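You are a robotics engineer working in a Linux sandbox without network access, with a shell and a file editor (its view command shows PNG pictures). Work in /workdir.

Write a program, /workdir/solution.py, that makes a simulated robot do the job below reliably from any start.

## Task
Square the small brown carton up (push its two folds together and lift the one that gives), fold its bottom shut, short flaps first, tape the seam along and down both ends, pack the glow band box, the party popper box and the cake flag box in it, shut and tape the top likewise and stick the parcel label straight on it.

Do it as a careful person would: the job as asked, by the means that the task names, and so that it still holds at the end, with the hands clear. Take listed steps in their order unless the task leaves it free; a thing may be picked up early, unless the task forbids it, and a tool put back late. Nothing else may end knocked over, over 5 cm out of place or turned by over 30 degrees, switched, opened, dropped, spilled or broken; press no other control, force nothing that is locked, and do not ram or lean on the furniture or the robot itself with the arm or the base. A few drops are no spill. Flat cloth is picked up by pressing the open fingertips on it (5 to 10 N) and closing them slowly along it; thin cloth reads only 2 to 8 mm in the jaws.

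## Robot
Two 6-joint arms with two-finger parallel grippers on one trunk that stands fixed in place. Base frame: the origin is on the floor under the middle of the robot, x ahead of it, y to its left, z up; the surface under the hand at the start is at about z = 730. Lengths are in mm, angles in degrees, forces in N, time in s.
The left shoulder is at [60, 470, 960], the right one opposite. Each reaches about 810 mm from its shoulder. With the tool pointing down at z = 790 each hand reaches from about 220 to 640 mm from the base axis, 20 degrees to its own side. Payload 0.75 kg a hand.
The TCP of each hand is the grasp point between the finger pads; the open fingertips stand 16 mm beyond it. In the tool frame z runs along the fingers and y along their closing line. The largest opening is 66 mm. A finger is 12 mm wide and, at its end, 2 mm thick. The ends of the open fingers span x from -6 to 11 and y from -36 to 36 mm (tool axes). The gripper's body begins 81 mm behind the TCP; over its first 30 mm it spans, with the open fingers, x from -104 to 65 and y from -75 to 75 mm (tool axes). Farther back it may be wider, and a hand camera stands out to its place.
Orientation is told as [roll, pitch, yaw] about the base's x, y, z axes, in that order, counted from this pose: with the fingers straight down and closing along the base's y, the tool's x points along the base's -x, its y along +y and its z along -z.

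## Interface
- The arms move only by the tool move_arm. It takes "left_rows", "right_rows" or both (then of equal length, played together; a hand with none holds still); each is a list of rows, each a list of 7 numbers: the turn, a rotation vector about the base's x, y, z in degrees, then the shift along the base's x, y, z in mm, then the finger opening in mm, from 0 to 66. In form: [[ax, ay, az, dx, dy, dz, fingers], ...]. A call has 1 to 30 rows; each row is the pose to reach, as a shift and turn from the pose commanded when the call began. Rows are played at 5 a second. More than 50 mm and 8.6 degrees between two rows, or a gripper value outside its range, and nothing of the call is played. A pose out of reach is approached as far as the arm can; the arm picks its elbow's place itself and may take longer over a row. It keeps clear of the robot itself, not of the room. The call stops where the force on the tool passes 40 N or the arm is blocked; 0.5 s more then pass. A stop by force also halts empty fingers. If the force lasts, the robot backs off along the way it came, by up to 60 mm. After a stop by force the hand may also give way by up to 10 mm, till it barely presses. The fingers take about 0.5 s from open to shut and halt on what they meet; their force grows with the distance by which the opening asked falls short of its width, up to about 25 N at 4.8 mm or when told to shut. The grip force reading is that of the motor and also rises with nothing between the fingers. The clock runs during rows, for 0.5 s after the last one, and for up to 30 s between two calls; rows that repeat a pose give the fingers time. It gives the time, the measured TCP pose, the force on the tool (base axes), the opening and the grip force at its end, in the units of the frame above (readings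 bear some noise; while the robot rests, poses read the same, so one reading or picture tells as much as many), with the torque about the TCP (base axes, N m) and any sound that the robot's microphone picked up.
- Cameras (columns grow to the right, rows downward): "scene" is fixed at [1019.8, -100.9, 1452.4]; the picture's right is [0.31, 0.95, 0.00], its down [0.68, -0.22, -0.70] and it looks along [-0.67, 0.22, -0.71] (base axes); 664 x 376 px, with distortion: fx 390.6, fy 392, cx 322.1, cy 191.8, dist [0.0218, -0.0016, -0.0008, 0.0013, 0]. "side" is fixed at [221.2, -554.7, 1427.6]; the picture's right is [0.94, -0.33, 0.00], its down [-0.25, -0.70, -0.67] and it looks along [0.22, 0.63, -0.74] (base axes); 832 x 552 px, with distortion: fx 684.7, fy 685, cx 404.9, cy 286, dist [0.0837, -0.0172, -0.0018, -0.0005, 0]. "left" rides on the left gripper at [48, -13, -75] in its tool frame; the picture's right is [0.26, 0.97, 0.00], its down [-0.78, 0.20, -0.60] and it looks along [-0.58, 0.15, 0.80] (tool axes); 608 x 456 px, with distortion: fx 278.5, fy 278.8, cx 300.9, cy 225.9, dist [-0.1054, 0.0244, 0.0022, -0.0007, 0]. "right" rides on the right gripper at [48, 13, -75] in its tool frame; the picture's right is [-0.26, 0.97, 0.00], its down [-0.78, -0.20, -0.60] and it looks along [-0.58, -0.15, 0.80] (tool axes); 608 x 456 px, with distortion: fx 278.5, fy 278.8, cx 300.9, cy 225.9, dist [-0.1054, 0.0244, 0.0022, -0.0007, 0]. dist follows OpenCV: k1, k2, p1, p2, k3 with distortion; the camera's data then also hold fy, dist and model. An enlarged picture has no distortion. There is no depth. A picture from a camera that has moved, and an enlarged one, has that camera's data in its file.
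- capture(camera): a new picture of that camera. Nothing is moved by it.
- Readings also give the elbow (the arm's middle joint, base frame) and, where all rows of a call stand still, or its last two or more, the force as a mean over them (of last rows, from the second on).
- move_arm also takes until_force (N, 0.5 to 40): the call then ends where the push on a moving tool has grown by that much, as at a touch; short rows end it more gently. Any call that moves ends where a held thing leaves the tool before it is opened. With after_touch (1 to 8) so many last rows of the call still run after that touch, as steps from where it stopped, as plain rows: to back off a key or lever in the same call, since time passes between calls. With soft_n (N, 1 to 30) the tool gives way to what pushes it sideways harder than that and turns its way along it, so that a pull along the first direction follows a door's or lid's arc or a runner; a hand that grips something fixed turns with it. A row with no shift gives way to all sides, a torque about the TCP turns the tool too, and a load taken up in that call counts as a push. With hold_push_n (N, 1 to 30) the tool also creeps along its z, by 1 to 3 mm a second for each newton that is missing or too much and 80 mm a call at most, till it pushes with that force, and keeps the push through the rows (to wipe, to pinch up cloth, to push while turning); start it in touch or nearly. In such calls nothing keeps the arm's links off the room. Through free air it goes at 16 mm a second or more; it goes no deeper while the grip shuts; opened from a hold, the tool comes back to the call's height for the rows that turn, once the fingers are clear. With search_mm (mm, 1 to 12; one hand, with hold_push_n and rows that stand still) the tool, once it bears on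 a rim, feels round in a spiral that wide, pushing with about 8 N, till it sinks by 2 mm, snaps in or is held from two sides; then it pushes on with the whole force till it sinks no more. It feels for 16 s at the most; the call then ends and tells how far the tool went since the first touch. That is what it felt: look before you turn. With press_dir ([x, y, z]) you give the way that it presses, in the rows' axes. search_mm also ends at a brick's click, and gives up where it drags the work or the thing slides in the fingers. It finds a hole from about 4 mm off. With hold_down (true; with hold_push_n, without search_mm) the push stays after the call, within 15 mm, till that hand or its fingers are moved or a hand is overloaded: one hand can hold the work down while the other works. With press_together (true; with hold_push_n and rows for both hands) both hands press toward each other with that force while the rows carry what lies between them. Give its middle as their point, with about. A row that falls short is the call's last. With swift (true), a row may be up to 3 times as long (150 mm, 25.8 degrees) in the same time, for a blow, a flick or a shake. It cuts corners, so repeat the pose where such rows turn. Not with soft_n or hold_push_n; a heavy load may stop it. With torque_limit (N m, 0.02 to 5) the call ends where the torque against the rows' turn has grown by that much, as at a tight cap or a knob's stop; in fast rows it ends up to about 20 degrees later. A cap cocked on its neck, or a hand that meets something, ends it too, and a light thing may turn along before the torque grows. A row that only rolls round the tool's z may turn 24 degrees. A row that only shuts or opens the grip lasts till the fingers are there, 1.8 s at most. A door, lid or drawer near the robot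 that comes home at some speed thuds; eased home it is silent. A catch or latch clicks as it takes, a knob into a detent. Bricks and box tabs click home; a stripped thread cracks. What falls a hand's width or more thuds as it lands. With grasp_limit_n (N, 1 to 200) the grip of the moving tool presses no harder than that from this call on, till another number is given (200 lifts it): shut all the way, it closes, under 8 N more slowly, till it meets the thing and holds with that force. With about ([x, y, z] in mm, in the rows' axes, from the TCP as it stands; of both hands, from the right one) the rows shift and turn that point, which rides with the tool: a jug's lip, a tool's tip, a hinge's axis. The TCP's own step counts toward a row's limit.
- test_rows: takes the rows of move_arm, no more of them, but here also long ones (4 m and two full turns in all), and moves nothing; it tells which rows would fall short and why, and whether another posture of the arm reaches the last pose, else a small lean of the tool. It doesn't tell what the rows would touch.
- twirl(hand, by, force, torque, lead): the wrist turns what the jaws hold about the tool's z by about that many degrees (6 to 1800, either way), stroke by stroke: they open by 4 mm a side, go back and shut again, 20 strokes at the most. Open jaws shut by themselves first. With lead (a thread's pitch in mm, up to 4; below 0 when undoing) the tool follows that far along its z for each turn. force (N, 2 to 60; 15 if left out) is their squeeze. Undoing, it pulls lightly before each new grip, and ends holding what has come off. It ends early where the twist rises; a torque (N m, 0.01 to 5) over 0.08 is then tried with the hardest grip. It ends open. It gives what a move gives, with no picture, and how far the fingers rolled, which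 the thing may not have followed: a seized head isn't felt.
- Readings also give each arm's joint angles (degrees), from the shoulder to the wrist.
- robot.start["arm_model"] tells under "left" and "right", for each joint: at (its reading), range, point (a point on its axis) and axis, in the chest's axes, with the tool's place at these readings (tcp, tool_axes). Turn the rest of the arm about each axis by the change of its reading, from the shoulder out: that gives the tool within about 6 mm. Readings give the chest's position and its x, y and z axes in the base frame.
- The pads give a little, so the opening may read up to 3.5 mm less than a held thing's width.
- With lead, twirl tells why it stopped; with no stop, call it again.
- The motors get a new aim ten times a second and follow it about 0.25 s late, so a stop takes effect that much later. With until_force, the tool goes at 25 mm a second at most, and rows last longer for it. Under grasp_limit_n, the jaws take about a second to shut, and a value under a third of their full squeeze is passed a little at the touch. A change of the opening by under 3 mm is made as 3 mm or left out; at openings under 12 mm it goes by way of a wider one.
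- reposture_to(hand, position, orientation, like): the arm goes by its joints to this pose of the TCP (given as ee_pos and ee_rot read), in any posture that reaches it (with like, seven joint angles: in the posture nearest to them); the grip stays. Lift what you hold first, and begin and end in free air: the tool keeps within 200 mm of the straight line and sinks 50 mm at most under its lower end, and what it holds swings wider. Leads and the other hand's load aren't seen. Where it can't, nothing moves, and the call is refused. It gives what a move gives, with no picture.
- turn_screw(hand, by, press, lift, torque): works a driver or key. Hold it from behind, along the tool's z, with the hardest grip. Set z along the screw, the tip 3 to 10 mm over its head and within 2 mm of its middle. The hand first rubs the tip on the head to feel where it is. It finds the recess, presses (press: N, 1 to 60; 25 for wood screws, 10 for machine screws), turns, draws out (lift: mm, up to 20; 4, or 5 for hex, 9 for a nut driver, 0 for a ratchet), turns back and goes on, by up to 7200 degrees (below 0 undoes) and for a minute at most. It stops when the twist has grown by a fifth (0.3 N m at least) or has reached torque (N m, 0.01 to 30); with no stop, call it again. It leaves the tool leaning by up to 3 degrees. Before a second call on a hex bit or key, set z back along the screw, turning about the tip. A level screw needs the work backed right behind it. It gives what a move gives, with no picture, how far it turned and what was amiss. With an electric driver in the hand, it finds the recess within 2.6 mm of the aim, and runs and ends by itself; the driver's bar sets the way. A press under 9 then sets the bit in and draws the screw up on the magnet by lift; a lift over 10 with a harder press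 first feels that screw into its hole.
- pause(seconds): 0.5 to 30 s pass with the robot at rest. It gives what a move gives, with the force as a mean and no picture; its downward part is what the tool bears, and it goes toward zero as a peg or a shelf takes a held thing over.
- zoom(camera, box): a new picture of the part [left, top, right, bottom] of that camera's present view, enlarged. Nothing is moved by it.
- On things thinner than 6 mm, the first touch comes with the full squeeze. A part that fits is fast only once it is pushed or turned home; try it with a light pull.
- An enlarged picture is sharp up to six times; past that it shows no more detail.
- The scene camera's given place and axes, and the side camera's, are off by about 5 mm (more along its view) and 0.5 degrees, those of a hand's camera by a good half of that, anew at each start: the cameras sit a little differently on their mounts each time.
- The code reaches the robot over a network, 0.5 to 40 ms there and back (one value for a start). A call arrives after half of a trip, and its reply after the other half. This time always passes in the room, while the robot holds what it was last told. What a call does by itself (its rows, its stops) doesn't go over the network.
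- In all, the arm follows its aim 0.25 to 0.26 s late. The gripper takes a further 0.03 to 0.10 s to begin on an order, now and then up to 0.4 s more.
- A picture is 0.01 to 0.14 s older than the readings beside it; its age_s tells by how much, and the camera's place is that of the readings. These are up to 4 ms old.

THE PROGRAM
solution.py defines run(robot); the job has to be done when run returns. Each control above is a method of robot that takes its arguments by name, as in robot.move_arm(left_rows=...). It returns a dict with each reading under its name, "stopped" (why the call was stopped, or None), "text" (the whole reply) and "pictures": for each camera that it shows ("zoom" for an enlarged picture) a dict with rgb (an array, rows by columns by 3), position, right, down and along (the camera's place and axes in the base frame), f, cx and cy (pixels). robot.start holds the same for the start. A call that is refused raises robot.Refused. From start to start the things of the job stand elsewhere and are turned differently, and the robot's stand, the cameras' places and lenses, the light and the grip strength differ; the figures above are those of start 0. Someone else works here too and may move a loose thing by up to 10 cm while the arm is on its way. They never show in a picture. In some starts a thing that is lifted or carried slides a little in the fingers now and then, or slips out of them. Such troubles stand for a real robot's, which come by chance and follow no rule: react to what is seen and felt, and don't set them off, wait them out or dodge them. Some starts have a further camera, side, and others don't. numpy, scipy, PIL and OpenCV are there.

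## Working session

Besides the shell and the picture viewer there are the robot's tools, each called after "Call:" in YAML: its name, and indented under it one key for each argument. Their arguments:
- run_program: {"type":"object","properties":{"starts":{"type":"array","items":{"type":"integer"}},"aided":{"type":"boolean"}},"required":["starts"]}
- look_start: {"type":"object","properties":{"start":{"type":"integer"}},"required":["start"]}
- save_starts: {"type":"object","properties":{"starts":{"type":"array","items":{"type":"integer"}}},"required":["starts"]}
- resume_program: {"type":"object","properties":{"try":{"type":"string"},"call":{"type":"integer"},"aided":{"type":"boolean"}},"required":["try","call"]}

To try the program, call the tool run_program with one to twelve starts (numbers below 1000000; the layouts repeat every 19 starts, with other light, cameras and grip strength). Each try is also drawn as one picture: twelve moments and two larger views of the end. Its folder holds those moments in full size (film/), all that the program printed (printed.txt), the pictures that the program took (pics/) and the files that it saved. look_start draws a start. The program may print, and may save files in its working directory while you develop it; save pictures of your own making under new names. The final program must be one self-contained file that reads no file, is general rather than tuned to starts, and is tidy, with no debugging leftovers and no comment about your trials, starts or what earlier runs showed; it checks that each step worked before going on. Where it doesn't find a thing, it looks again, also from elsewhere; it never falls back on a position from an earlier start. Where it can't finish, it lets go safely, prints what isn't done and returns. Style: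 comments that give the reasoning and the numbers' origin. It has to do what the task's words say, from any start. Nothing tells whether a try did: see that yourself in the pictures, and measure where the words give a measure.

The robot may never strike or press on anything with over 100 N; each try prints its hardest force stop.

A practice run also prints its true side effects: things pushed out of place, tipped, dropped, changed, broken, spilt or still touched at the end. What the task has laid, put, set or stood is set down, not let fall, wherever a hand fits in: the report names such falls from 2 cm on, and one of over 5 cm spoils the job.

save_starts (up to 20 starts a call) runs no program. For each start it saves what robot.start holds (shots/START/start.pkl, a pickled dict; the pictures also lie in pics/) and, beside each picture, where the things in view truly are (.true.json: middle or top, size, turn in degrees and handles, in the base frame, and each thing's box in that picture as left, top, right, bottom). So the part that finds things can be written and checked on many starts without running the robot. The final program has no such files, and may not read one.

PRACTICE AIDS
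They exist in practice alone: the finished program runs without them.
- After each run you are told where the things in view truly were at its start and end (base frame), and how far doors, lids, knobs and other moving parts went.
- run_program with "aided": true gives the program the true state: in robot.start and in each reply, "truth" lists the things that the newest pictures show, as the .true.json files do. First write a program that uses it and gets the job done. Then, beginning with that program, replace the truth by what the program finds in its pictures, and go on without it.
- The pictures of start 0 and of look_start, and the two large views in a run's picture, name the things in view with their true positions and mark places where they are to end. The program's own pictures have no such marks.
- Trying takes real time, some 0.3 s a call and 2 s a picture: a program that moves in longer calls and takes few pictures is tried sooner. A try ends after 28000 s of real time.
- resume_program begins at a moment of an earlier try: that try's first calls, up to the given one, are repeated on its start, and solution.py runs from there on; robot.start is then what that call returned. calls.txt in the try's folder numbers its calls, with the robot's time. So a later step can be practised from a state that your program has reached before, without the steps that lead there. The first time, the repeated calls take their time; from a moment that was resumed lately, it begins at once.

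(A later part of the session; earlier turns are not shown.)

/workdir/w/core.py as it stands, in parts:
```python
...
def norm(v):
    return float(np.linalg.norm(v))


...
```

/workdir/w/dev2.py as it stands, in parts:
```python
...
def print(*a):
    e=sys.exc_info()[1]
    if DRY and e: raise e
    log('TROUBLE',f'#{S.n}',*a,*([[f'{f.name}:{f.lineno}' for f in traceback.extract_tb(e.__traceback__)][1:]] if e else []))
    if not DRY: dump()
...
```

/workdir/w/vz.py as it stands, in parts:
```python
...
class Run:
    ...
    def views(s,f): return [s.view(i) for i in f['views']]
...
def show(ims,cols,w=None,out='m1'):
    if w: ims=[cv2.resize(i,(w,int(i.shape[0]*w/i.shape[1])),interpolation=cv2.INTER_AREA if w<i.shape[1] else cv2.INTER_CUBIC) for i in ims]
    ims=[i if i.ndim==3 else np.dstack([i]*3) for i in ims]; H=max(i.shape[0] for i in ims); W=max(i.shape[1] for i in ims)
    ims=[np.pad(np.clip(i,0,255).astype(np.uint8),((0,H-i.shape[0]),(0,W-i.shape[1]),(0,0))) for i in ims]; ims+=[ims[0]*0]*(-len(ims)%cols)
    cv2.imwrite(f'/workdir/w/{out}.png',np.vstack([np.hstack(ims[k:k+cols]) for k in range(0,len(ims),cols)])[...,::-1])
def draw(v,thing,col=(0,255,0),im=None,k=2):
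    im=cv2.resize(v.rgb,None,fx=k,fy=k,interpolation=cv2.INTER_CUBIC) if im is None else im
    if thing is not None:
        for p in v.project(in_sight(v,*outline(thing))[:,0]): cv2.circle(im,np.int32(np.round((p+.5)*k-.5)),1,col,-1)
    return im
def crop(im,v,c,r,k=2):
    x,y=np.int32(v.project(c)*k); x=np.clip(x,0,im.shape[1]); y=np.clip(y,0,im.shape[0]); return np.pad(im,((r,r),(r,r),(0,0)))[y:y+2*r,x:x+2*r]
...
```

```bash
cd /workdir; sed -n '/== 13/,/== 15/p' runs/089_start23/log.txt | cut -c1-150; grep -E "^#(50[5-9]|51[0-9]|52[0-2]) " runs/089_start23/trace.txt | cut -c1-200; echo; grep -E "shut|withdraw" runs/089_start31/trace.txt | tail -16 | cut -c1-200
```

```text
== 13 folding the short top flaps at call 498, 2314s
#510 carton v135 [357.9,-2.1] az 81.0 sh 90 [45,-8,65,-10] r0.50 | true [360.1,-3.1] az 80.0 sh 92 [45,-8,65,-8] 
== 14 shutting the top at call 510, 2339s
#518 STOPPED stopped in row 19 (right hand): the force on the tool passed its limit at 40 N (the readin
TROUBLE #518 Trouble with shutting the top: stopped in row 19 (right hand): the force on the tool passed its limit at 40 N (the readings are from afte
#524 carton v139 [425.7,1] az 78.0 sh 90 [55,-6,92,7] r0.48 | true [427.2,-1.2] az 76.0 sh 93 [55,-8,90,8] 2s
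#540 carton v143 [435.2,0.4] az 76.3 sh 90 [88,-8,86,68] r0.52 | true [438.2,-1.2] az 76.0 sh 93 [87,-8,89,67] 
#558 carton v145 [432.9,2.6] az 78.0 sh 90 [90,88,90,90] r0.63 | true [435.5,0.1] az 77.0 sh 93 [90,90,90,90] 53s
== 15 taping the top at call 558, 2527s
#505 fold_short:1700 l p=[377,109,834] e=[0.6,-6.7,27.4] F=[3,-6,9] w=66.0 r p=[342,-116,814] e=[1.7,5,6.8] F=[2,6,3] w=66.0 
#506 fold_short:1702 l p=[379,132,974] e=[-0.6,0.4,18.1] F=[-1,0,-7] w=66.0 r p=[338,-138,958] e=[0.5,-1.1,1.6] F=[1,1,-6] w=66.0 
#507 travel:565 l p=[272,217,1047] e=[1.5,0.7,18.4] F=[6,-6,3] w=66.0 r p=[470,-211,1027] e=[-0.1,0.1,-1.1] F=[-12,-5,-4] w=66.0 
#508 watch:1275 l p=[272,217,1047] e=[1.4,0.7,18.3] F=[6,-4,2] w=66.0 r p=[470,-211,1027] e=[-0,0.1,-1] F=[-12,-2,-4] w=66.0 
#511 travel:565 l p=[313,145,899] e=[0.2,0.5,18.3] F=[2,-1,3] w=66.0 r p=[269,-128,880] e=[-0.2,-0.8,-0.7] F=[1,1,3] w=66.0 
#514 shut:1741 l p=[323,92,898] e=[-1.5,0.6,19.3] F=[-8,6,3] w=66.0 r p=[297,-82,877] e=[-0.3,-1.3,-1.3] F=[-6,-4,4] w=66.0 
#515 settle:334 r p=[297,-81,877] e=[0.3,-0.3,-1.2] F=[-6,-5,4] w=66.0 
#516 settle:334 r p=[297,-80,878] e=[0.4,0.9,-0.2] F=[-6,-4,4] w=66.0 
#517 shut:1743 l p=[323,95,848] e=[-1.7,3.2,14] F=[2,-2,8] w=66.0 r p=[298,-82,834] e=[0.8,-1,-0.7] F=[-0,2,14] w=66.0 
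#518 shut:1744 l p=[367,90,873] e=[0,0,0] F=[10,-2,4] w=20.5 r p=[343,-89,868] e=[0,0,0] F=[4,-2,3] w=21.8 
#519 let_go:1493 r p=[363,-141,962] e=[0.5,1.4,5.2] F=[-0,1,-6] w=34.1 
#520 let_go:1493 l p=[402,133,966] e=[-0.4,-2.2,5.4] F=[-3,0,-6] w=31.1 
#521 travel:565 l p=[270,215,1038] e=[0.3,-1.6,9.9] F=[7,-6,4] w=66.0 r p=[468,-208,1033] e=[-1.3,2.4,4.8] F=[-14,-4,-5] w=66.0 
#522 watch:1275 l p=[270,215,1038] e=[0.3,-1.5,9.7] F=[6,-5,4] w=66.0 r p=[468,-208,1033] e=[-1.2,2.4,4.9] F=[-13,-4,-5] w=66.0 

#139 shut:1763 l p=[371,77,926] e=[-3.7,1.5,0.4] F=[-8,6,12] w=65.5 
#410 shut:1741 l p=[316,95,879] e=[-1.6,0.2,0.3] F=[-9,5,2] w=65.9 r p=[287,-79,877] e=[-0.1,-1.4,-1] F=[-6,-5,4] w=65.9 
#413 shut:1743 l p=[317,97,835] e=[-0.6,1.6,0.5] F=[-2,-0,15] w=65.9 r p=[288,-78,834] e=[0.8,-1.2,-0.5] F=[1,3,11] w=65.9 
#414 shut:1744 l p=[352,88,851] e=[-3.7,-0,0.7] F=[-16,10,20] w=13.0 r p=[320,-85,850] e=[-4.8,-1.1,0.2] F=[-12,-8,19] w=13.0 
#415 withdraw:1722 r p=[348,-142,874] e=[0.4,0.5,-0.9] F=[7,4,-6] w=31.0 
#416 withdraw:1723 r p=[347,-144,936] e=[-0.4,-1.1,0.7] F=[1,1,-6] w=31.0 
#424 shut:1752 r p=[314,-28,889] e=[-2.2,0.5,-0.7] F=[1,1,4] w=0.0 
#425 shut:1753 r p=[324,-32,865] e=[-2.8,-2,-2.5] F=[-7,-10,6] w=0.0 
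#426 withdraw:1722 l p=[398,135,874] e=[1,-0.4,-1.6] F=[-12,4,2] w=30.6 
#427 withdraw:1723 l p=[398,135,932] e=[1.7,-0.7,-3.1] F=[-3,1,-4] w=30.6 
#428 shut:1756 r p=[331,-34,851] e=[-1.9,-2.2,-0] F=[-5,-7,15] w=0.0 
#430 shut:1759 l p=[444,70,900] e=[-2.2,1.2,-1] F=[2,-1,4] w=65.5 
#431 shut:1760 l p=[374,83,852] e=[-3.9,2.5,0.8] F=[-2,3,19] w=64.8 
#432 shut:1761 l p=[374,83,852] e=[-3.3,2.5,0.7] F=[2,-0,25] w=64.8 r p=[333,-32,870] e=[-0.1,-0.4,-1.6] F=[0,1,-6] w=0.0 
#433 shut:1762 r p=[320,-101,940] e=[-1.1,-0.8,-1.4] F=[5,7,-1] w=0.0 
#434 shut:1763 l p=[373,78,852] e=[-3.2,2.2,0.3] F=[-9,10,16] w=65.2 
```

```bash
cd /workdir; grep -E "^#(49[0-9]|50[0-6]) " runs/089_start23/trace.txt | cut -c1-200; echo; for s in 22 24 30 31 32 33; do grep -E "fold_short:1700" runs/089_start$s/trace.txt | tail -1 | cut -c1-200; done; sed -n '/== 10/,/== 13/p' runs/089_start23/log.txt | cut -c1-150; cd w; cat > t25.py <<'E'
exec(open('/workdir/w/vz.py').read())
ims=[]
for r in sys.argv[1:]:
    R=Run(r)
    for st in(12,13):
        f=[f for f in R.fits if f['kind']=='fit_carton' and f['step']==st][-1]
        ims+=[crop(draw(v,None),v,f['true'].c,220) for v in R.views(f)[:2]]
show(ims,4,400)
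E
python3 t25.py 089_start23 089_start22
```

```text
#491 pack:1972 l p=[338,-15,846] e=[0.5,0.1,17] F=[3,-4,4] w=47.5 
#492 pack:1973 l p=[337,-28,795] e=[1.1,-0.7,21.5] F=[4,-4,5] w=47.5 
#493 pack:1974 l p=[336,-27,791] e=[0.3,1.1,17.4] F=[-3,7,4] w=58.4 
#494 pack:1976 l p=[338,-15,975] e=[0.4,0.8,16.6] F=[-2,2,-6] w=58.4 
#495 travel:565 l p=[320,148,1106] e=[0.8,-1.8,18.8] F=[7,-10,4] w=66.0 r p=[385,-156,1087] e=[-2.1,-0.1,-0.3] F=[-7,-6,-4] w=66.0 
#496 watch:1275 l p=[320,148,1106] e=[0.7,-1.5,18.6] F=[8,-10,5] w=66.0 r p=[385,-156,1087] e=[-2,0,-0.2] F=[-6,-6,-4] w=66.0 
#499 travel:565 l p=[386,173,957] e=[0.6,1.1,17.5] F=[2,-2,4] w=66.0 r p=[330,-175,942] e=[-1.4,1.7,2.1] F=[8,5,1] w=66.0 
#502 fold_short:1698 l p=[385,164,910] e=[1.6,1.8,19.9] F=[2,-1,4] w=66.0 r p=[333,-166,890] e=[-0.1,1.3,0.7] F=[1,1,3] w=66.0 
#503 settle:334 r p=[333,-168,887] e=[-0.4,-0.6,-2.3] F=[2,1,4] w=66.0 
#504 settle:334 r p=[332,-167,893] e=[-0.8,0.1,3] F=[-0,1,4] w=66.0 
#505 fold_short:1700 l p=[377,109,834] e=[0.6,-6.7,27.4] F=[3,-6,9] w=66.0 r p=[342,-116,814] e=[1.7,5,6.8] F=[2,6,3] w=66.0 
#506 fold_short:1702 l p=[379,132,974] e=[-0.6,0.4,18.1] F=[-1,0,-7] w=66.0 r p=[338,-138,958] e=[0.5,-1.1,1.6] F=[1,1,-6] w=66.0 

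#414 fold_short:1700 l p=[388,106,820] e=[3.3,-7.5,13.4] F=[1,-5,6] w=66.0 r p=[347,-117,824] e=[0.4,5.6,17.6] F=[2,8,5] w=66.0 
#420 fold_short:1700 l p=[379,112,814] e=[2.7,-6.7,6.9] F=[2,-5,5] w=65.9 r p=[333,-112,813] e=[1.9,4.8,6] F=[2,7,2] w=65.9 
#493 fold_short:1700 l p=[381,109,815] e=[0.8,-6.2,7.7] F=[2,-5,6] w=65.9 r p=[350,-118,812] e=[1.1,4.6,5.6] F=[2,6,4] w=65.9 
#401 fold_short:1700 l p=[373,114,811] e=[1.5,-3.4,4] F=[5,-6,6] w=65.9 r p=[329,-114,813] e=[0.6,4.8,6.4] F=[4,7,3] w=65.9 
#535 fold_short:1700 l p=[381,109,814] e=[2.1,-6.2,7] F=[3,-7,6] w=66.0 r p=[339,-116,812] e=[1.9,4.6,5.5] F=[2,6,3] w=66.0 
#415 fold_short:1700 l p=[375,113,814] e=[2.3,-5.5,6.7] F=[4,-7,6] w=66.0 r p=[328,-111,813] e=[1.1,5.6,6] F=[4,9,3] w=66.0 
== 10 packing the glow band box at call 429, 2176s
#432 glow band box v114 [302.5,-243.9,757] yaw 179.1 r0.79 | true [302,-244,757] yaw -2.0 
#452 carton v119 [360.9,-2.4] az 81.8 sh 90 [0,-8,0,-8] r0.42 | true [363.2,-2.8] az 81.0 sh 92 [-0,-8,0,-8] 
   inside True
== 11 packing the party popper box at call 452, 2223s
#455 party popper box v120 [316.6,374,760] yaw 75.4 r0.83 | true [323,374,760] yaw -105.0 
#475 carton v125 [360.3,-1.1] az 81.6 sh 90 [0,-8,0,-8] r0.40 | true [363.2,-1.8] az 81.0 sh 92 [-0,-8,0,-8] 3s
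   inside True
== 12 packing the cake flag box at call 475, 2268s
#478 cake flag box v126 [234.3,395.8,755] yaw 75.7 r0.72 | true [241,397,755] yaw -105.0 
#498 carton v131 [358.4,-2.5] az 81.2 sh 90 [-2,-8,0,-8] r0.39 | true [361.1,-2.1] az 80.0 sh 92 [-0,-8,0,-8] 3s
   inside True
== 13 folding the short top flaps at call 498, 2314s
```

View /workdir/w/m1.png

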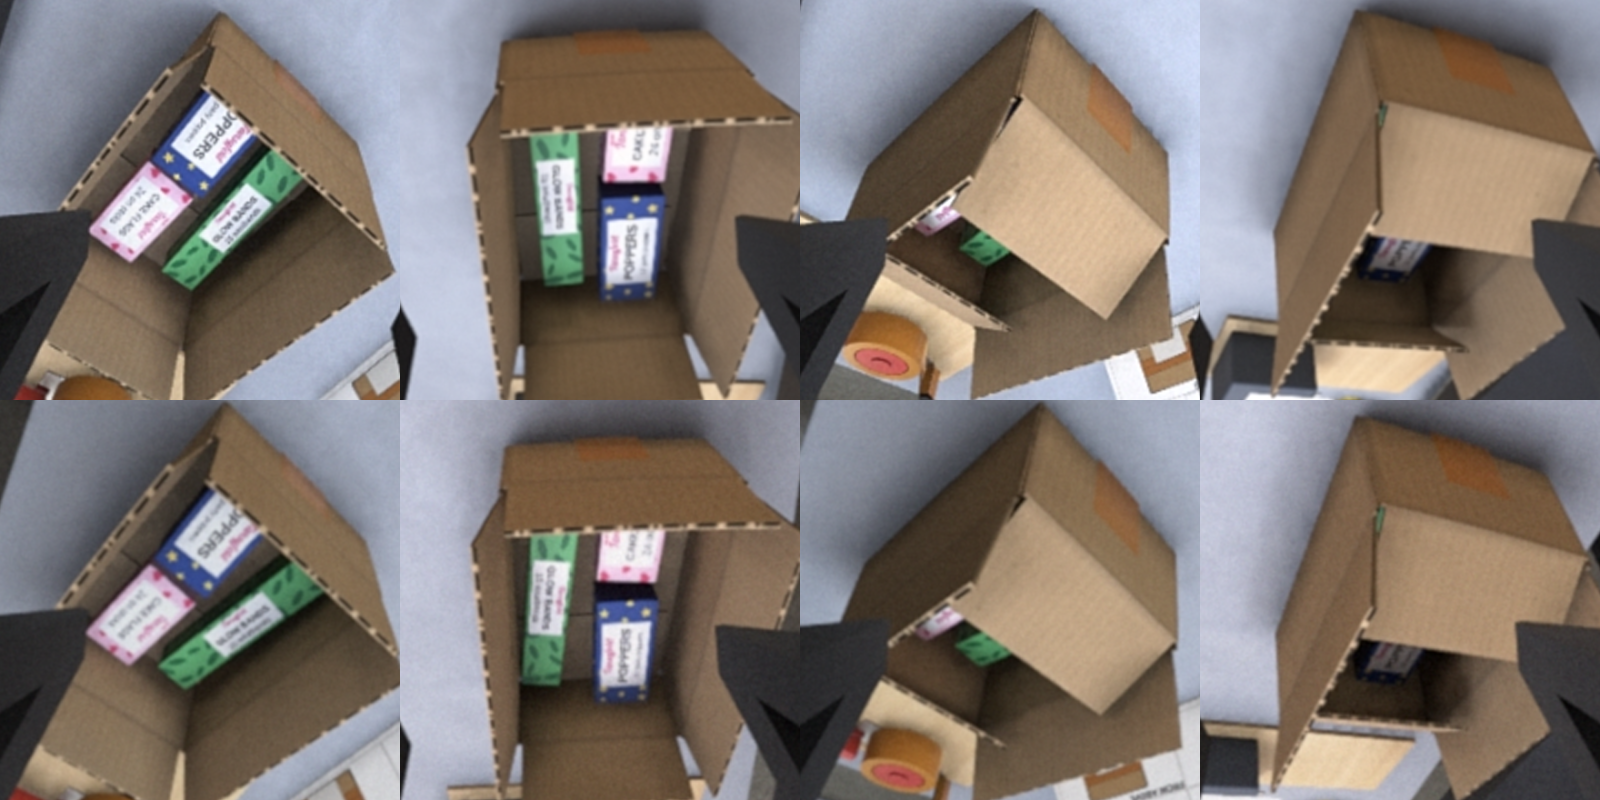

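```bash
cd /workdir; grep -E "^#(47[6-9]|48[0-9]|490) " runs/089_start23/trace.txt | cut -c1-200; sed -n 484,491p runs/089_start23/calls.txt; for s in 22 23 24 26 27 30 31 32 33; do echo -n "$s: "; grep -E "watch" runs/089_start$s/trace.txt | python3 -c "
import sys,re,numpy as np
o=[];last={'l':0,'r':0}
for l in sys.stdin:
    for h,e in re.findall(r'([lr]) p=\S+ e=(\S+)',l):
        n=np.linalg.norm(eval(e))
        if abs(n-last[h])>3.5 and max(n,last[h])>5.5: o.append(l.split()[0]+h+e); last[h]=n
print(*o)"; done; grep -E "^#(36[2-7]|55[3-8]) " runs/089_start22/trace.txt | cut -c1-200
```

```text
#476 travel:565 l p=[260,449,962] e=[-0.7,-1.8,2.1] F=[8,-2,2] w=65.8 
#477 watch:1275 l p=[260,450,962] e=[-0.9,-1.5,2.1] F=[7,-2,2] w=65.8 
#479 travel:565 l p=[242,425,819] e=[0.4,0.4,-0.6] F=[3,-1,6] w=65.8 
#480 pack:1940 l p=[243,425,801] e=[0.8,0.5,0.8] F=[4,2,5] w=65.8 
#481 settle:334 l p=[244,424,799] e=[1.8,-1.4,-1.1] F=[3,0,4] w=65.8 
#482 settle:334 l p=[239,426,799] e=[-2.5,0.9,-0.6] F=[1,-1,4] w=65.8 
#484 pack:1945 l p=[240,426,789] e=[-1.3,1.3,18.7] F=[4,-0,4] w=65.8 
#485 pack:1946 l p=[240,427,788] e=[-1.9,1.6,17.8] F=[5,2,4] w=47.6 
#486 pack:1947 l p=[240,427,788] e=[-2,1.6,17.7] F=[5,3,5] w=47.5 
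#487 pack:1953 l p=[240,429,957] e=[-2,3.7,16.9] F=[0,-1,-8] w=47.5 
#488 travel:565 l p=[337,-14,977] e=[-1,1,18.3] F=[-11,14,-5] w=47.5 
484 1061.3 s move_arm
485 1062.8 s move_arm
486 1063.8 s move_arm
487 1066.4 s move_arm
488 1070.7 s move_arm
489 1071.0 s capture
490 1071.3 s capture
491 1074.2 s move_arm
22: #369l[2.3,-1.4,8.4] #386r[-3.8,-2,15.4] #417r[-0.8,-1.1,10.7] #431r[-2.7,-0.1,18.6] #434r[-2.4,-2.2,11.3] #559r[2.9,1.6,5.8] #605l[5.5,-3.5,12.6] #609l[3,-2.3,8.1] #638l[1.5,-0,-0.7]
23: #473r[-2.9,-3.1,6.1] #496l[0.7,-1.5,18.6] #496r[-2,0,-0.2] #522l[0.3,-1.5,9.7] #522r[-1.2,2.4,4.9] #557r[-1.3,1.7,9.6] #573r[-1,0.9,5.3] #581r[1.4,2,9.1] #665r[-0.9,0.7,4.7] #673r[-0.7,1.3,8.4] #753l[1.3,0.2,0.8]
24: #437r[-0.8,-0.7,11.6] #440r[-0.3,0.3,3.5]
26: 
27: #390r[-3.4,-1.4,9.1]
30: #461r[-1.8,-1.2,6.3] #496r[1.4,-1.2,0.7]
31: 
32: 
33: #383r[-1.9,-0.5,7.5] #406r[-1.5,0.8,1.3] #546r[-0.1,-2.2,5.2] #587r[-1.8,-0,0.3]
#362 pack:1946 l p=[385,327,778] e=[-0.9,-0.5,-2] F=[0,-1,6] w=51.0 
#363 pack:1947 l p=[385,327,778] e=[-0.9,-0.5,-2] F=[2,-1,5] w=51.0 
#365 pack:1953 l p=[386,328,956] e=[0.1,1,5.9] F=[1,0,-5] w=12.0 
#366 pack:1960 l p=[387,327,959] e=[0.9,-0.6,8.7] F=[-1,-0,-4] w=65.5 
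#367 pack:1961 l p=[387,327,1016] e=[1.2,-0.4,5.6] F=[1,-0,-6] w=65.5 
#553 take_gun:1788 r p=[336,-401,773] e=[-1.8,-0.4,10.2] F=[2,-1,4] w=49.8 
#554 take_gun:1790 r p=[335,-401,772] e=[-2.9,0.2,8.5] F=[0,1,3] w=22.0 
#555 take_gun:1795 r p=[402,-409,912] e=[0,0,0] F=[1,-0,0] w=0.0 
#556 take_gun:1804 r p=[402,-409,912] e=[0.2,-0.1,0.3] F=[2,1,-4] w=50.0 
#557 take_gun:1805 r p=[404,-408,987] e=[2.3,1.2,5.6] F=[0,-1,-5] w=50.0 
#558 travel:565 r p=[460,-382,979] e=[2.7,1.5,5.7] F=[-9,-2,-3] w=66.0 
```

```bash
cd /workdir; wc -l w/core.py w/room.py w/eye.py w/find.py w/job.py w/dev2.py; ls tries 2>/dev/null | tail -15; ls
```

```text
   334 w/core.py
   264 w/room.py
   190 w/eye.py
   402 w/find.py
   908 w/job.py
   178 w/dev2.py
  2276 total
old
pics
runs
shots
solution.py
start0
w
```

```bash
cd /workdir; cat w/core.py
```

```text
import contextlib
import copy
import functools
import itertools
import re
import numpy as np, cv2
from scipy.spatial.transform import Rotation
from scipy.optimize import least_squares
from scipy import sparse
from scipy.spatial.distance import cdist
from scipy.sparse.csgraph import connected_components

HANDS = ('left', 'right')
SIDE = {'left': 1, 'right': -1}
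OTHER = {'left': 'right', 'right': 'left'}
X, Y, Z = np.eye(3)
DOWN = np.diag([-1., 1, -1])
TABLE = 730.


class Trouble(Exception):
    """A step did not work."""


class Stopped(Trouble):
    """The robot ended a move early."""


class Dropped(Trouble):
    """What a hand carried has left it."""


def turn(vector):
    return Rotation.from_rotvec(np.asarray(vector, float), degrees=True).as_matrix()


def rotvec(R):
    return Rotation.from_matrix(R).as_rotvec(degrees=True)


def Rx(a):
    c, s = cos(a), sin(a)
    return np.array([[1, 0, 0], [0, c, -s], [0, s, c]])


def Ry(a):
    c, s = cos(a), sin(a)
    return np.array([[c, 0, s], [0, 1, 0], [-s, 0, c]])


def Rz(a):
    c, s = cos(a), sin(a)
    return np.array([[c, -s, 0], [s, c, 0], [0, 0, 1]])


def cos(a):
    return np.cos(np.radians(a))


def sin(a):
    return np.sin(np.radians(a))


def atan2(y, x):
    return np.degrees(np.arctan2(y, x))


def wrap(a, period=360.):
    return (a + period / 2) % period - period / 2


def norm(v):
    return float(np.linalg.norm(v))


def unit(v):
    return np.asarray(v, float) / norm(v)


def vec(*values):
    return np.array(values, float)


def heading(az):
    return vec(cos(az), sin(az), 0)


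def lean(az, tilt, roll=0.):
    return Rz(az) @ Ry(-tilt) @ DOWN @ Rz(roll)


def tip(place, R, at=(0, 0, 16)):
    """The TCP pose that brings the point `at` of the tool to a place."""
    return place - R @ vec(*at), R


def tool(z, y):
    z = unit(z)
    y = unit(y - z * (z @ y))
    return np.column_stack([np.cross(y, z), y, z])


SIGN = {'left': -1, 'right': 1}
LIMITS = np.array([[-175, 175], [-104, 70], [2, 178], [-175, 175], [-105, 126], [-175, 175]], float)
STIFFNESS = np.array([3.6, 7., 5.5, 1.3, 2., .25])
UPPER, KINK, FORE, HAND = np.hypot(60, 300), atan2(60, 300), 300., 199.7


# How far the trunk truly stands from where it is read, as calibration finds it.
STAND = np.zeros(3)


def shoulder(h):
    return vec(60, -470 * SIGN[h], 960) + STAND


def links(h, q):
    s = SIGN[h]
    upper = Rz(s * q[0]) @ Ry(q[1])
    fore = upper @ Ry(q[2])
    elbow = shoulder(h) + upper @ vec(60, 0, 300)
    wrist = elbow + FORE * fore[:, 2]
    R = fore @ Rz(s * q[3]) @ Ry(q[4]) @ Rz(s * q[5])
    return elbow, wrist, wrist + HAND * R[:, 2], R


def forward(h, q):
    return links(h, q)[2:]


def inverse(h, p, R, near=None):
    s = SIGN[h]
    w = p - HAND * R[:, 2] - shoulder(h)
    c = (w @ w - UPPER ** 2 - FORE ** 2) / (2 * UPPER * FORE)
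    if abs(c) > 1:
        return None
    bend, waist = np.degrees(np.arccos(c)), atan2(w[1], w[0])
    rise = atan2(np.hypot(w[0], w[1]), w[2]) - atan2(FORE * sin(bend), UPPER + FORE * c)
    M = (Rz(waist) @ Ry(rise + bend)).T @ R
    q = vec(s * waist, rise - KINK, bend + KINK, s * atan2(M[1, 2], M[0, 2]),
            np.degrees(np.arccos(np.clip(M[2, 2], -1, 1))), s * atan2(M[2, 1], -M[2, 0]))
    if near is None:
        return q
    return min((near + wrap(o - near) for o in (q, flip(q))), key=lambda o: np.abs(o - near).sum())


def flip(q):
    """The same tool pose with the wrist bent the other way."""
    return wrap(q * vec(1, 1, 1, 1, -1, 1) + vec(0, 0, 0, 180, 0, 180))


def solve(h, p, R, flipped=False):
    q = inverse(h, p, R)
    return flip(q) if flipped and q is not None else q


def wrench(force, at=(0, 0, 0)):
    return np.r_[force, np.cross(at, force) / 1000]


def give(h, q, push):
    if not np.any(push):
        return np.zeros(6)
    p, R = forward(h, q)
    moved = [forward(h, q + step) for step in np.eye(6) * .01]
    levers = np.array([np.r_[(p1 - p) / 1000, np.radians(rotvec(R1 @ R.T))] for p1, R1 in moved]) / np.radians(.01)
    return levers @ push / STIFFNESS


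def margin(q):
    return -180. if q is None else float(min((q - LIMITS[:, 0]).min(), (LIMITS[:, 1] - q).min()))


class Arms:
    def __init__(self, robot):
        self.robot, self.last, STAND[:] = robot, robot.start, 0
        self.offset = {h: np.zeros(6) for h in HANDS}
        self.friction = {h: np.ones(6) for h in HANDS}
        self.sag = {h: np.zeros(6) for h in HANDS}
        self.grip = {h: self.last[h + '_width'] for h in HANDS}
        self.load = dict.fromkeys(HANDS)
        self.aim, self.push, self.sent, self.sense, self.trim = {}, {}, {}, {}, {}
        self.heard = []
        for h in HANDS:
            self.adopt(h)

    def call(self, name, **arguments):
        try:
            self.last = getattr(self.robot, name)(**arguments)
        except self.robot.Refused as refusal:
            raise Trouble(f'the robot refused a move: {refusal}')
        self.heard += ' '.join(re.findall(r'heard: (.*)', self.last['text'])).replace(',', ' ').split()
        return self.last['stopped']

    def reading(self, h):
        coarse = np.delete(np.array(self.last[h + '_joint angles'], float), 2)
        R = Rotation.from_euler('xyz', self.last[h + '_ee_rot'], degrees=True).as_matrix() @ DOWN
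        fine = inverse(h, self.last[h + '_ee_pos'] + STAND, R, coarse)
        return coarse if fine is None or np.abs(fine - coarse).max() > .5 else fine

    def joints(self, h):
        return self.reading(h) + self.offset[h]

    def pose(self, h):
        return forward(h, self.joints(h))

    def goal(self, h):
        return forward(h, self.aim[h])

    def error(self, h):
        return self.pose(h)[0] - self.goal(h)[0]

    def width(self, h):
        return self.last[h + '_width']

    def adopt(self, h):
        self.aim[h], self.sent[h] = self.joints(h), self.reading(h)
        self.sense[h], self.trim[h], self.push[h] = np.zeros(6), np.zeros(6), np.zeros(6)

    def correct(self, h, offset):
        self.aim[h], self.offset[h] = self.aim[h] + offset - self.offset[h], offset

    def lag(self, h, q, sense):
        out = np.hypot(*(links(h, q)[1] - shoulder(h))[:2])
        middle = vec(0, .11 + .0023 * out, .385, 0, .075, 0) + self.sag[h]
        band = vec(.205, .62 + .00077 * out, .505, .3, .295, .3) * self.friction[h]
        return middle - sense * band + self.trim[h]

    def gauge(self):
        home, lags, model = dict(self.aim), [], []
        for side in (1, -1):
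            self.play([{h: (home[h] + side * t, self.grip[h], np.zeros(6)) for h in HANDS}
                       for t in (-1, -.5, 0, .5, 1, 1.3, 1.5, 1.5)])
            lags.append({h: self.reading(h) - self.sent[h] for h in HANDS})
            model.append({h: self.lag(h, self.aim[h], side) for h in HANDS})
        for h in HANDS:
            self.friction[h] *= np.clip((lags[1][h] - lags[0][h]) / (model[1][h] - model[0][h]), .4, 2)
            self.sag[h] += np.clip((lags[0][h] + lags[1][h] - model[0][h] - model[1][h]) / 2, -.4, .4)

    def jump(self, h, q):
        sense, self.trim[h] = np.sign(q - self.aim[h]), np.zeros(6)
        sent = q - self.offset[h] - self.lag(h, q, sense)
        p, R = forward(h, sent)
        stopped = self.call('reposture_to', hand=h, position=(p - STAND).tolist(), like=np.insert(sent, 2, 0).tolist(),
                            orientation=Rotation.from_matrix(R @ DOWN).as_euler('xyz', degrees=True).tolist())
        self.aim[h], self.sent[h], self.sense[h] = q, sent, sense
        if stopped or np.abs(self.joints(h) - q).max() > 6:
            self.adopt(h)
            raise Stopped(f'the {h} arm did not take its posture')

    def plan(self, way, step, twist):
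        hands = [h for h in HANDS if any(h in stop for stop in way)]
        now = {h: (*self.goal(h), self.grip[h], self.push[h]) for h in hands}
        q, rows = dict(self.aim), []
        for stop in way:
            to = {h: [a if b is None else b for a, b in zip(now[h], (*stop.get(h, ()), *[None] * 4))] for h in hands}
            for h in hands:
                to[h][3] = to[h][3] if len(to[h][3]) == 6 else wrench(to[h][3])
            spin = {h: rotvec(to[h][1] @ now[h][1].T) for h in hands}
            count = int(max(max(norm(to[h][0] - now[h][0]) / step, norm(spin[h]) / twist,
                                norm(to[h][3] - now[h][3]) / 4) for h in hands) - 1e-6) + 1
            for t in np.arange(1, count + 1) / count:
                for h in hands:
                    p = now[h][0] + t * (to[h][0] - now[h][0])
                    q[h] = inverse(h, p, turn(t * spin[h]) @ now[h][1], q[h])
                    if q[h] is None or margin(q[h] - self.offset[h]) < 1:
                        raise Trouble(f'the {h} arm does not reach {np.round(p)}')
                rows.append({h: (q[h], *(now[h][k] + t * (to[h][k] - now[h][k]) for k in (2, 3))) for h in hands})
            now = to
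        return rows

    def play(self, rows, **options):
        hands = list(rows[0])
        sent, sense, steps = dict(self.sent), dict(self.sense), []
        wish = {h: self.aim[h] + give(h, self.aim[h], self.push[h]) for h in hands}
        for row in rows:
            before = dict(sent)
            for h, (q, _, push) in row.items():
                q = q + give(h, q, push)
                sense[h] = np.clip(sense[h] + (q - wish[h]) / .05, -1, 1)
                wish[h], sent[h] = q, q - self.offset[h] - self.lag(h, q, sense[h])
            ends = [(forward(h, before[h]), forward(h, sent[h])) for h in hands]
            parts = int(max(max(norm(b[0] - a[0]) / 48, norm(rotvec(b[1] @ a[1].T)) / 8.3) for a, b in ends)) + 1
            for t in np.arange(1, parts + 1) / parts:
                steps.append({h: (before[h] + t * (sent[h] - before[h]), sense[h], *row[h]) for h in hands})
        held = {h: (self.sent[h], self.sense[h], self.aim[h], self.grip[h], self.push[h]) for h in HANDS}
        for _ in range(len(steps) // 30 + 6):
            batch, arguments = steps[:30], {}
            for h in batch[0]:
                p0, R0 = forward(h, self.sent[h])
                poses = [(*forward(h, s[h][0]), s[h][3]) for s in batch]
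                arguments[h + '_rows'] = [np.r_[rotvec(R @ R0.T), p - p0, np.clip(g, 0, 66)].tolist() for p, R, g in poses]
            stopped = self.call('move_arm', **arguments, **options)
            if stopped:
                for h in HANDS:
                    self.adopt(h)
                if 'left the tool' not in stopped:
                    raise Stopped(stopped)
                for h in HANDS:
                    if self.load[h] is not None and self.width(h) < 8:
                        self.load[h] = None
                        raise Dropped(stopped)
                row = re.search(r'row (\d+)', stopped)
                steps = [{**held, **s} for s in steps[min(int(row.group(1)) if row else 1, len(steps)) - 1:]]
                continue
            for h in batch[0]:
                self.sent[h], self.sense[h], self.aim[h], self.grip[h], self.push[h] = batch[-1][h]
            steps = steps[30:]
            if not steps:
                return
        raise Stopped('the move was ended again and again')

    def move(self, way, step=40., twist=7., **options):
        self.play(self.plan(way, step, twist), **options)

    def go(self, h, p=None, R=None, g=None, push=None, **options):
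        self.move([{h: (p, R, g, push)}], **options)

    def shift(self, h, by, **options):
        self.go(h, self.goal(h)[0] + by, **options)

    def settle(self, *hands, within=.7, tries=2):
        for _ in range(tries):
            back, there = {}, {}
            for h in hands:
                if within < norm(self.error(h)) < 8:
                    miss = self.aim[h] - self.joints(h)
                    side = np.where(self.sense[h] < 0, -1., 1.)
                    again = (miss * side < -.03) | (np.abs(self.sense[h]) < 1)
                    self.trim[h] = self.trim[h] - np.clip(miss, -.6, .6)
                    back[h] = (self.aim[h] - .4 * side * again, self.grip[h], self.push[h])
                    there[h] = (self.aim[h], self.grip[h], self.push[h])
            if back:
                self.play([back, back, there])
```

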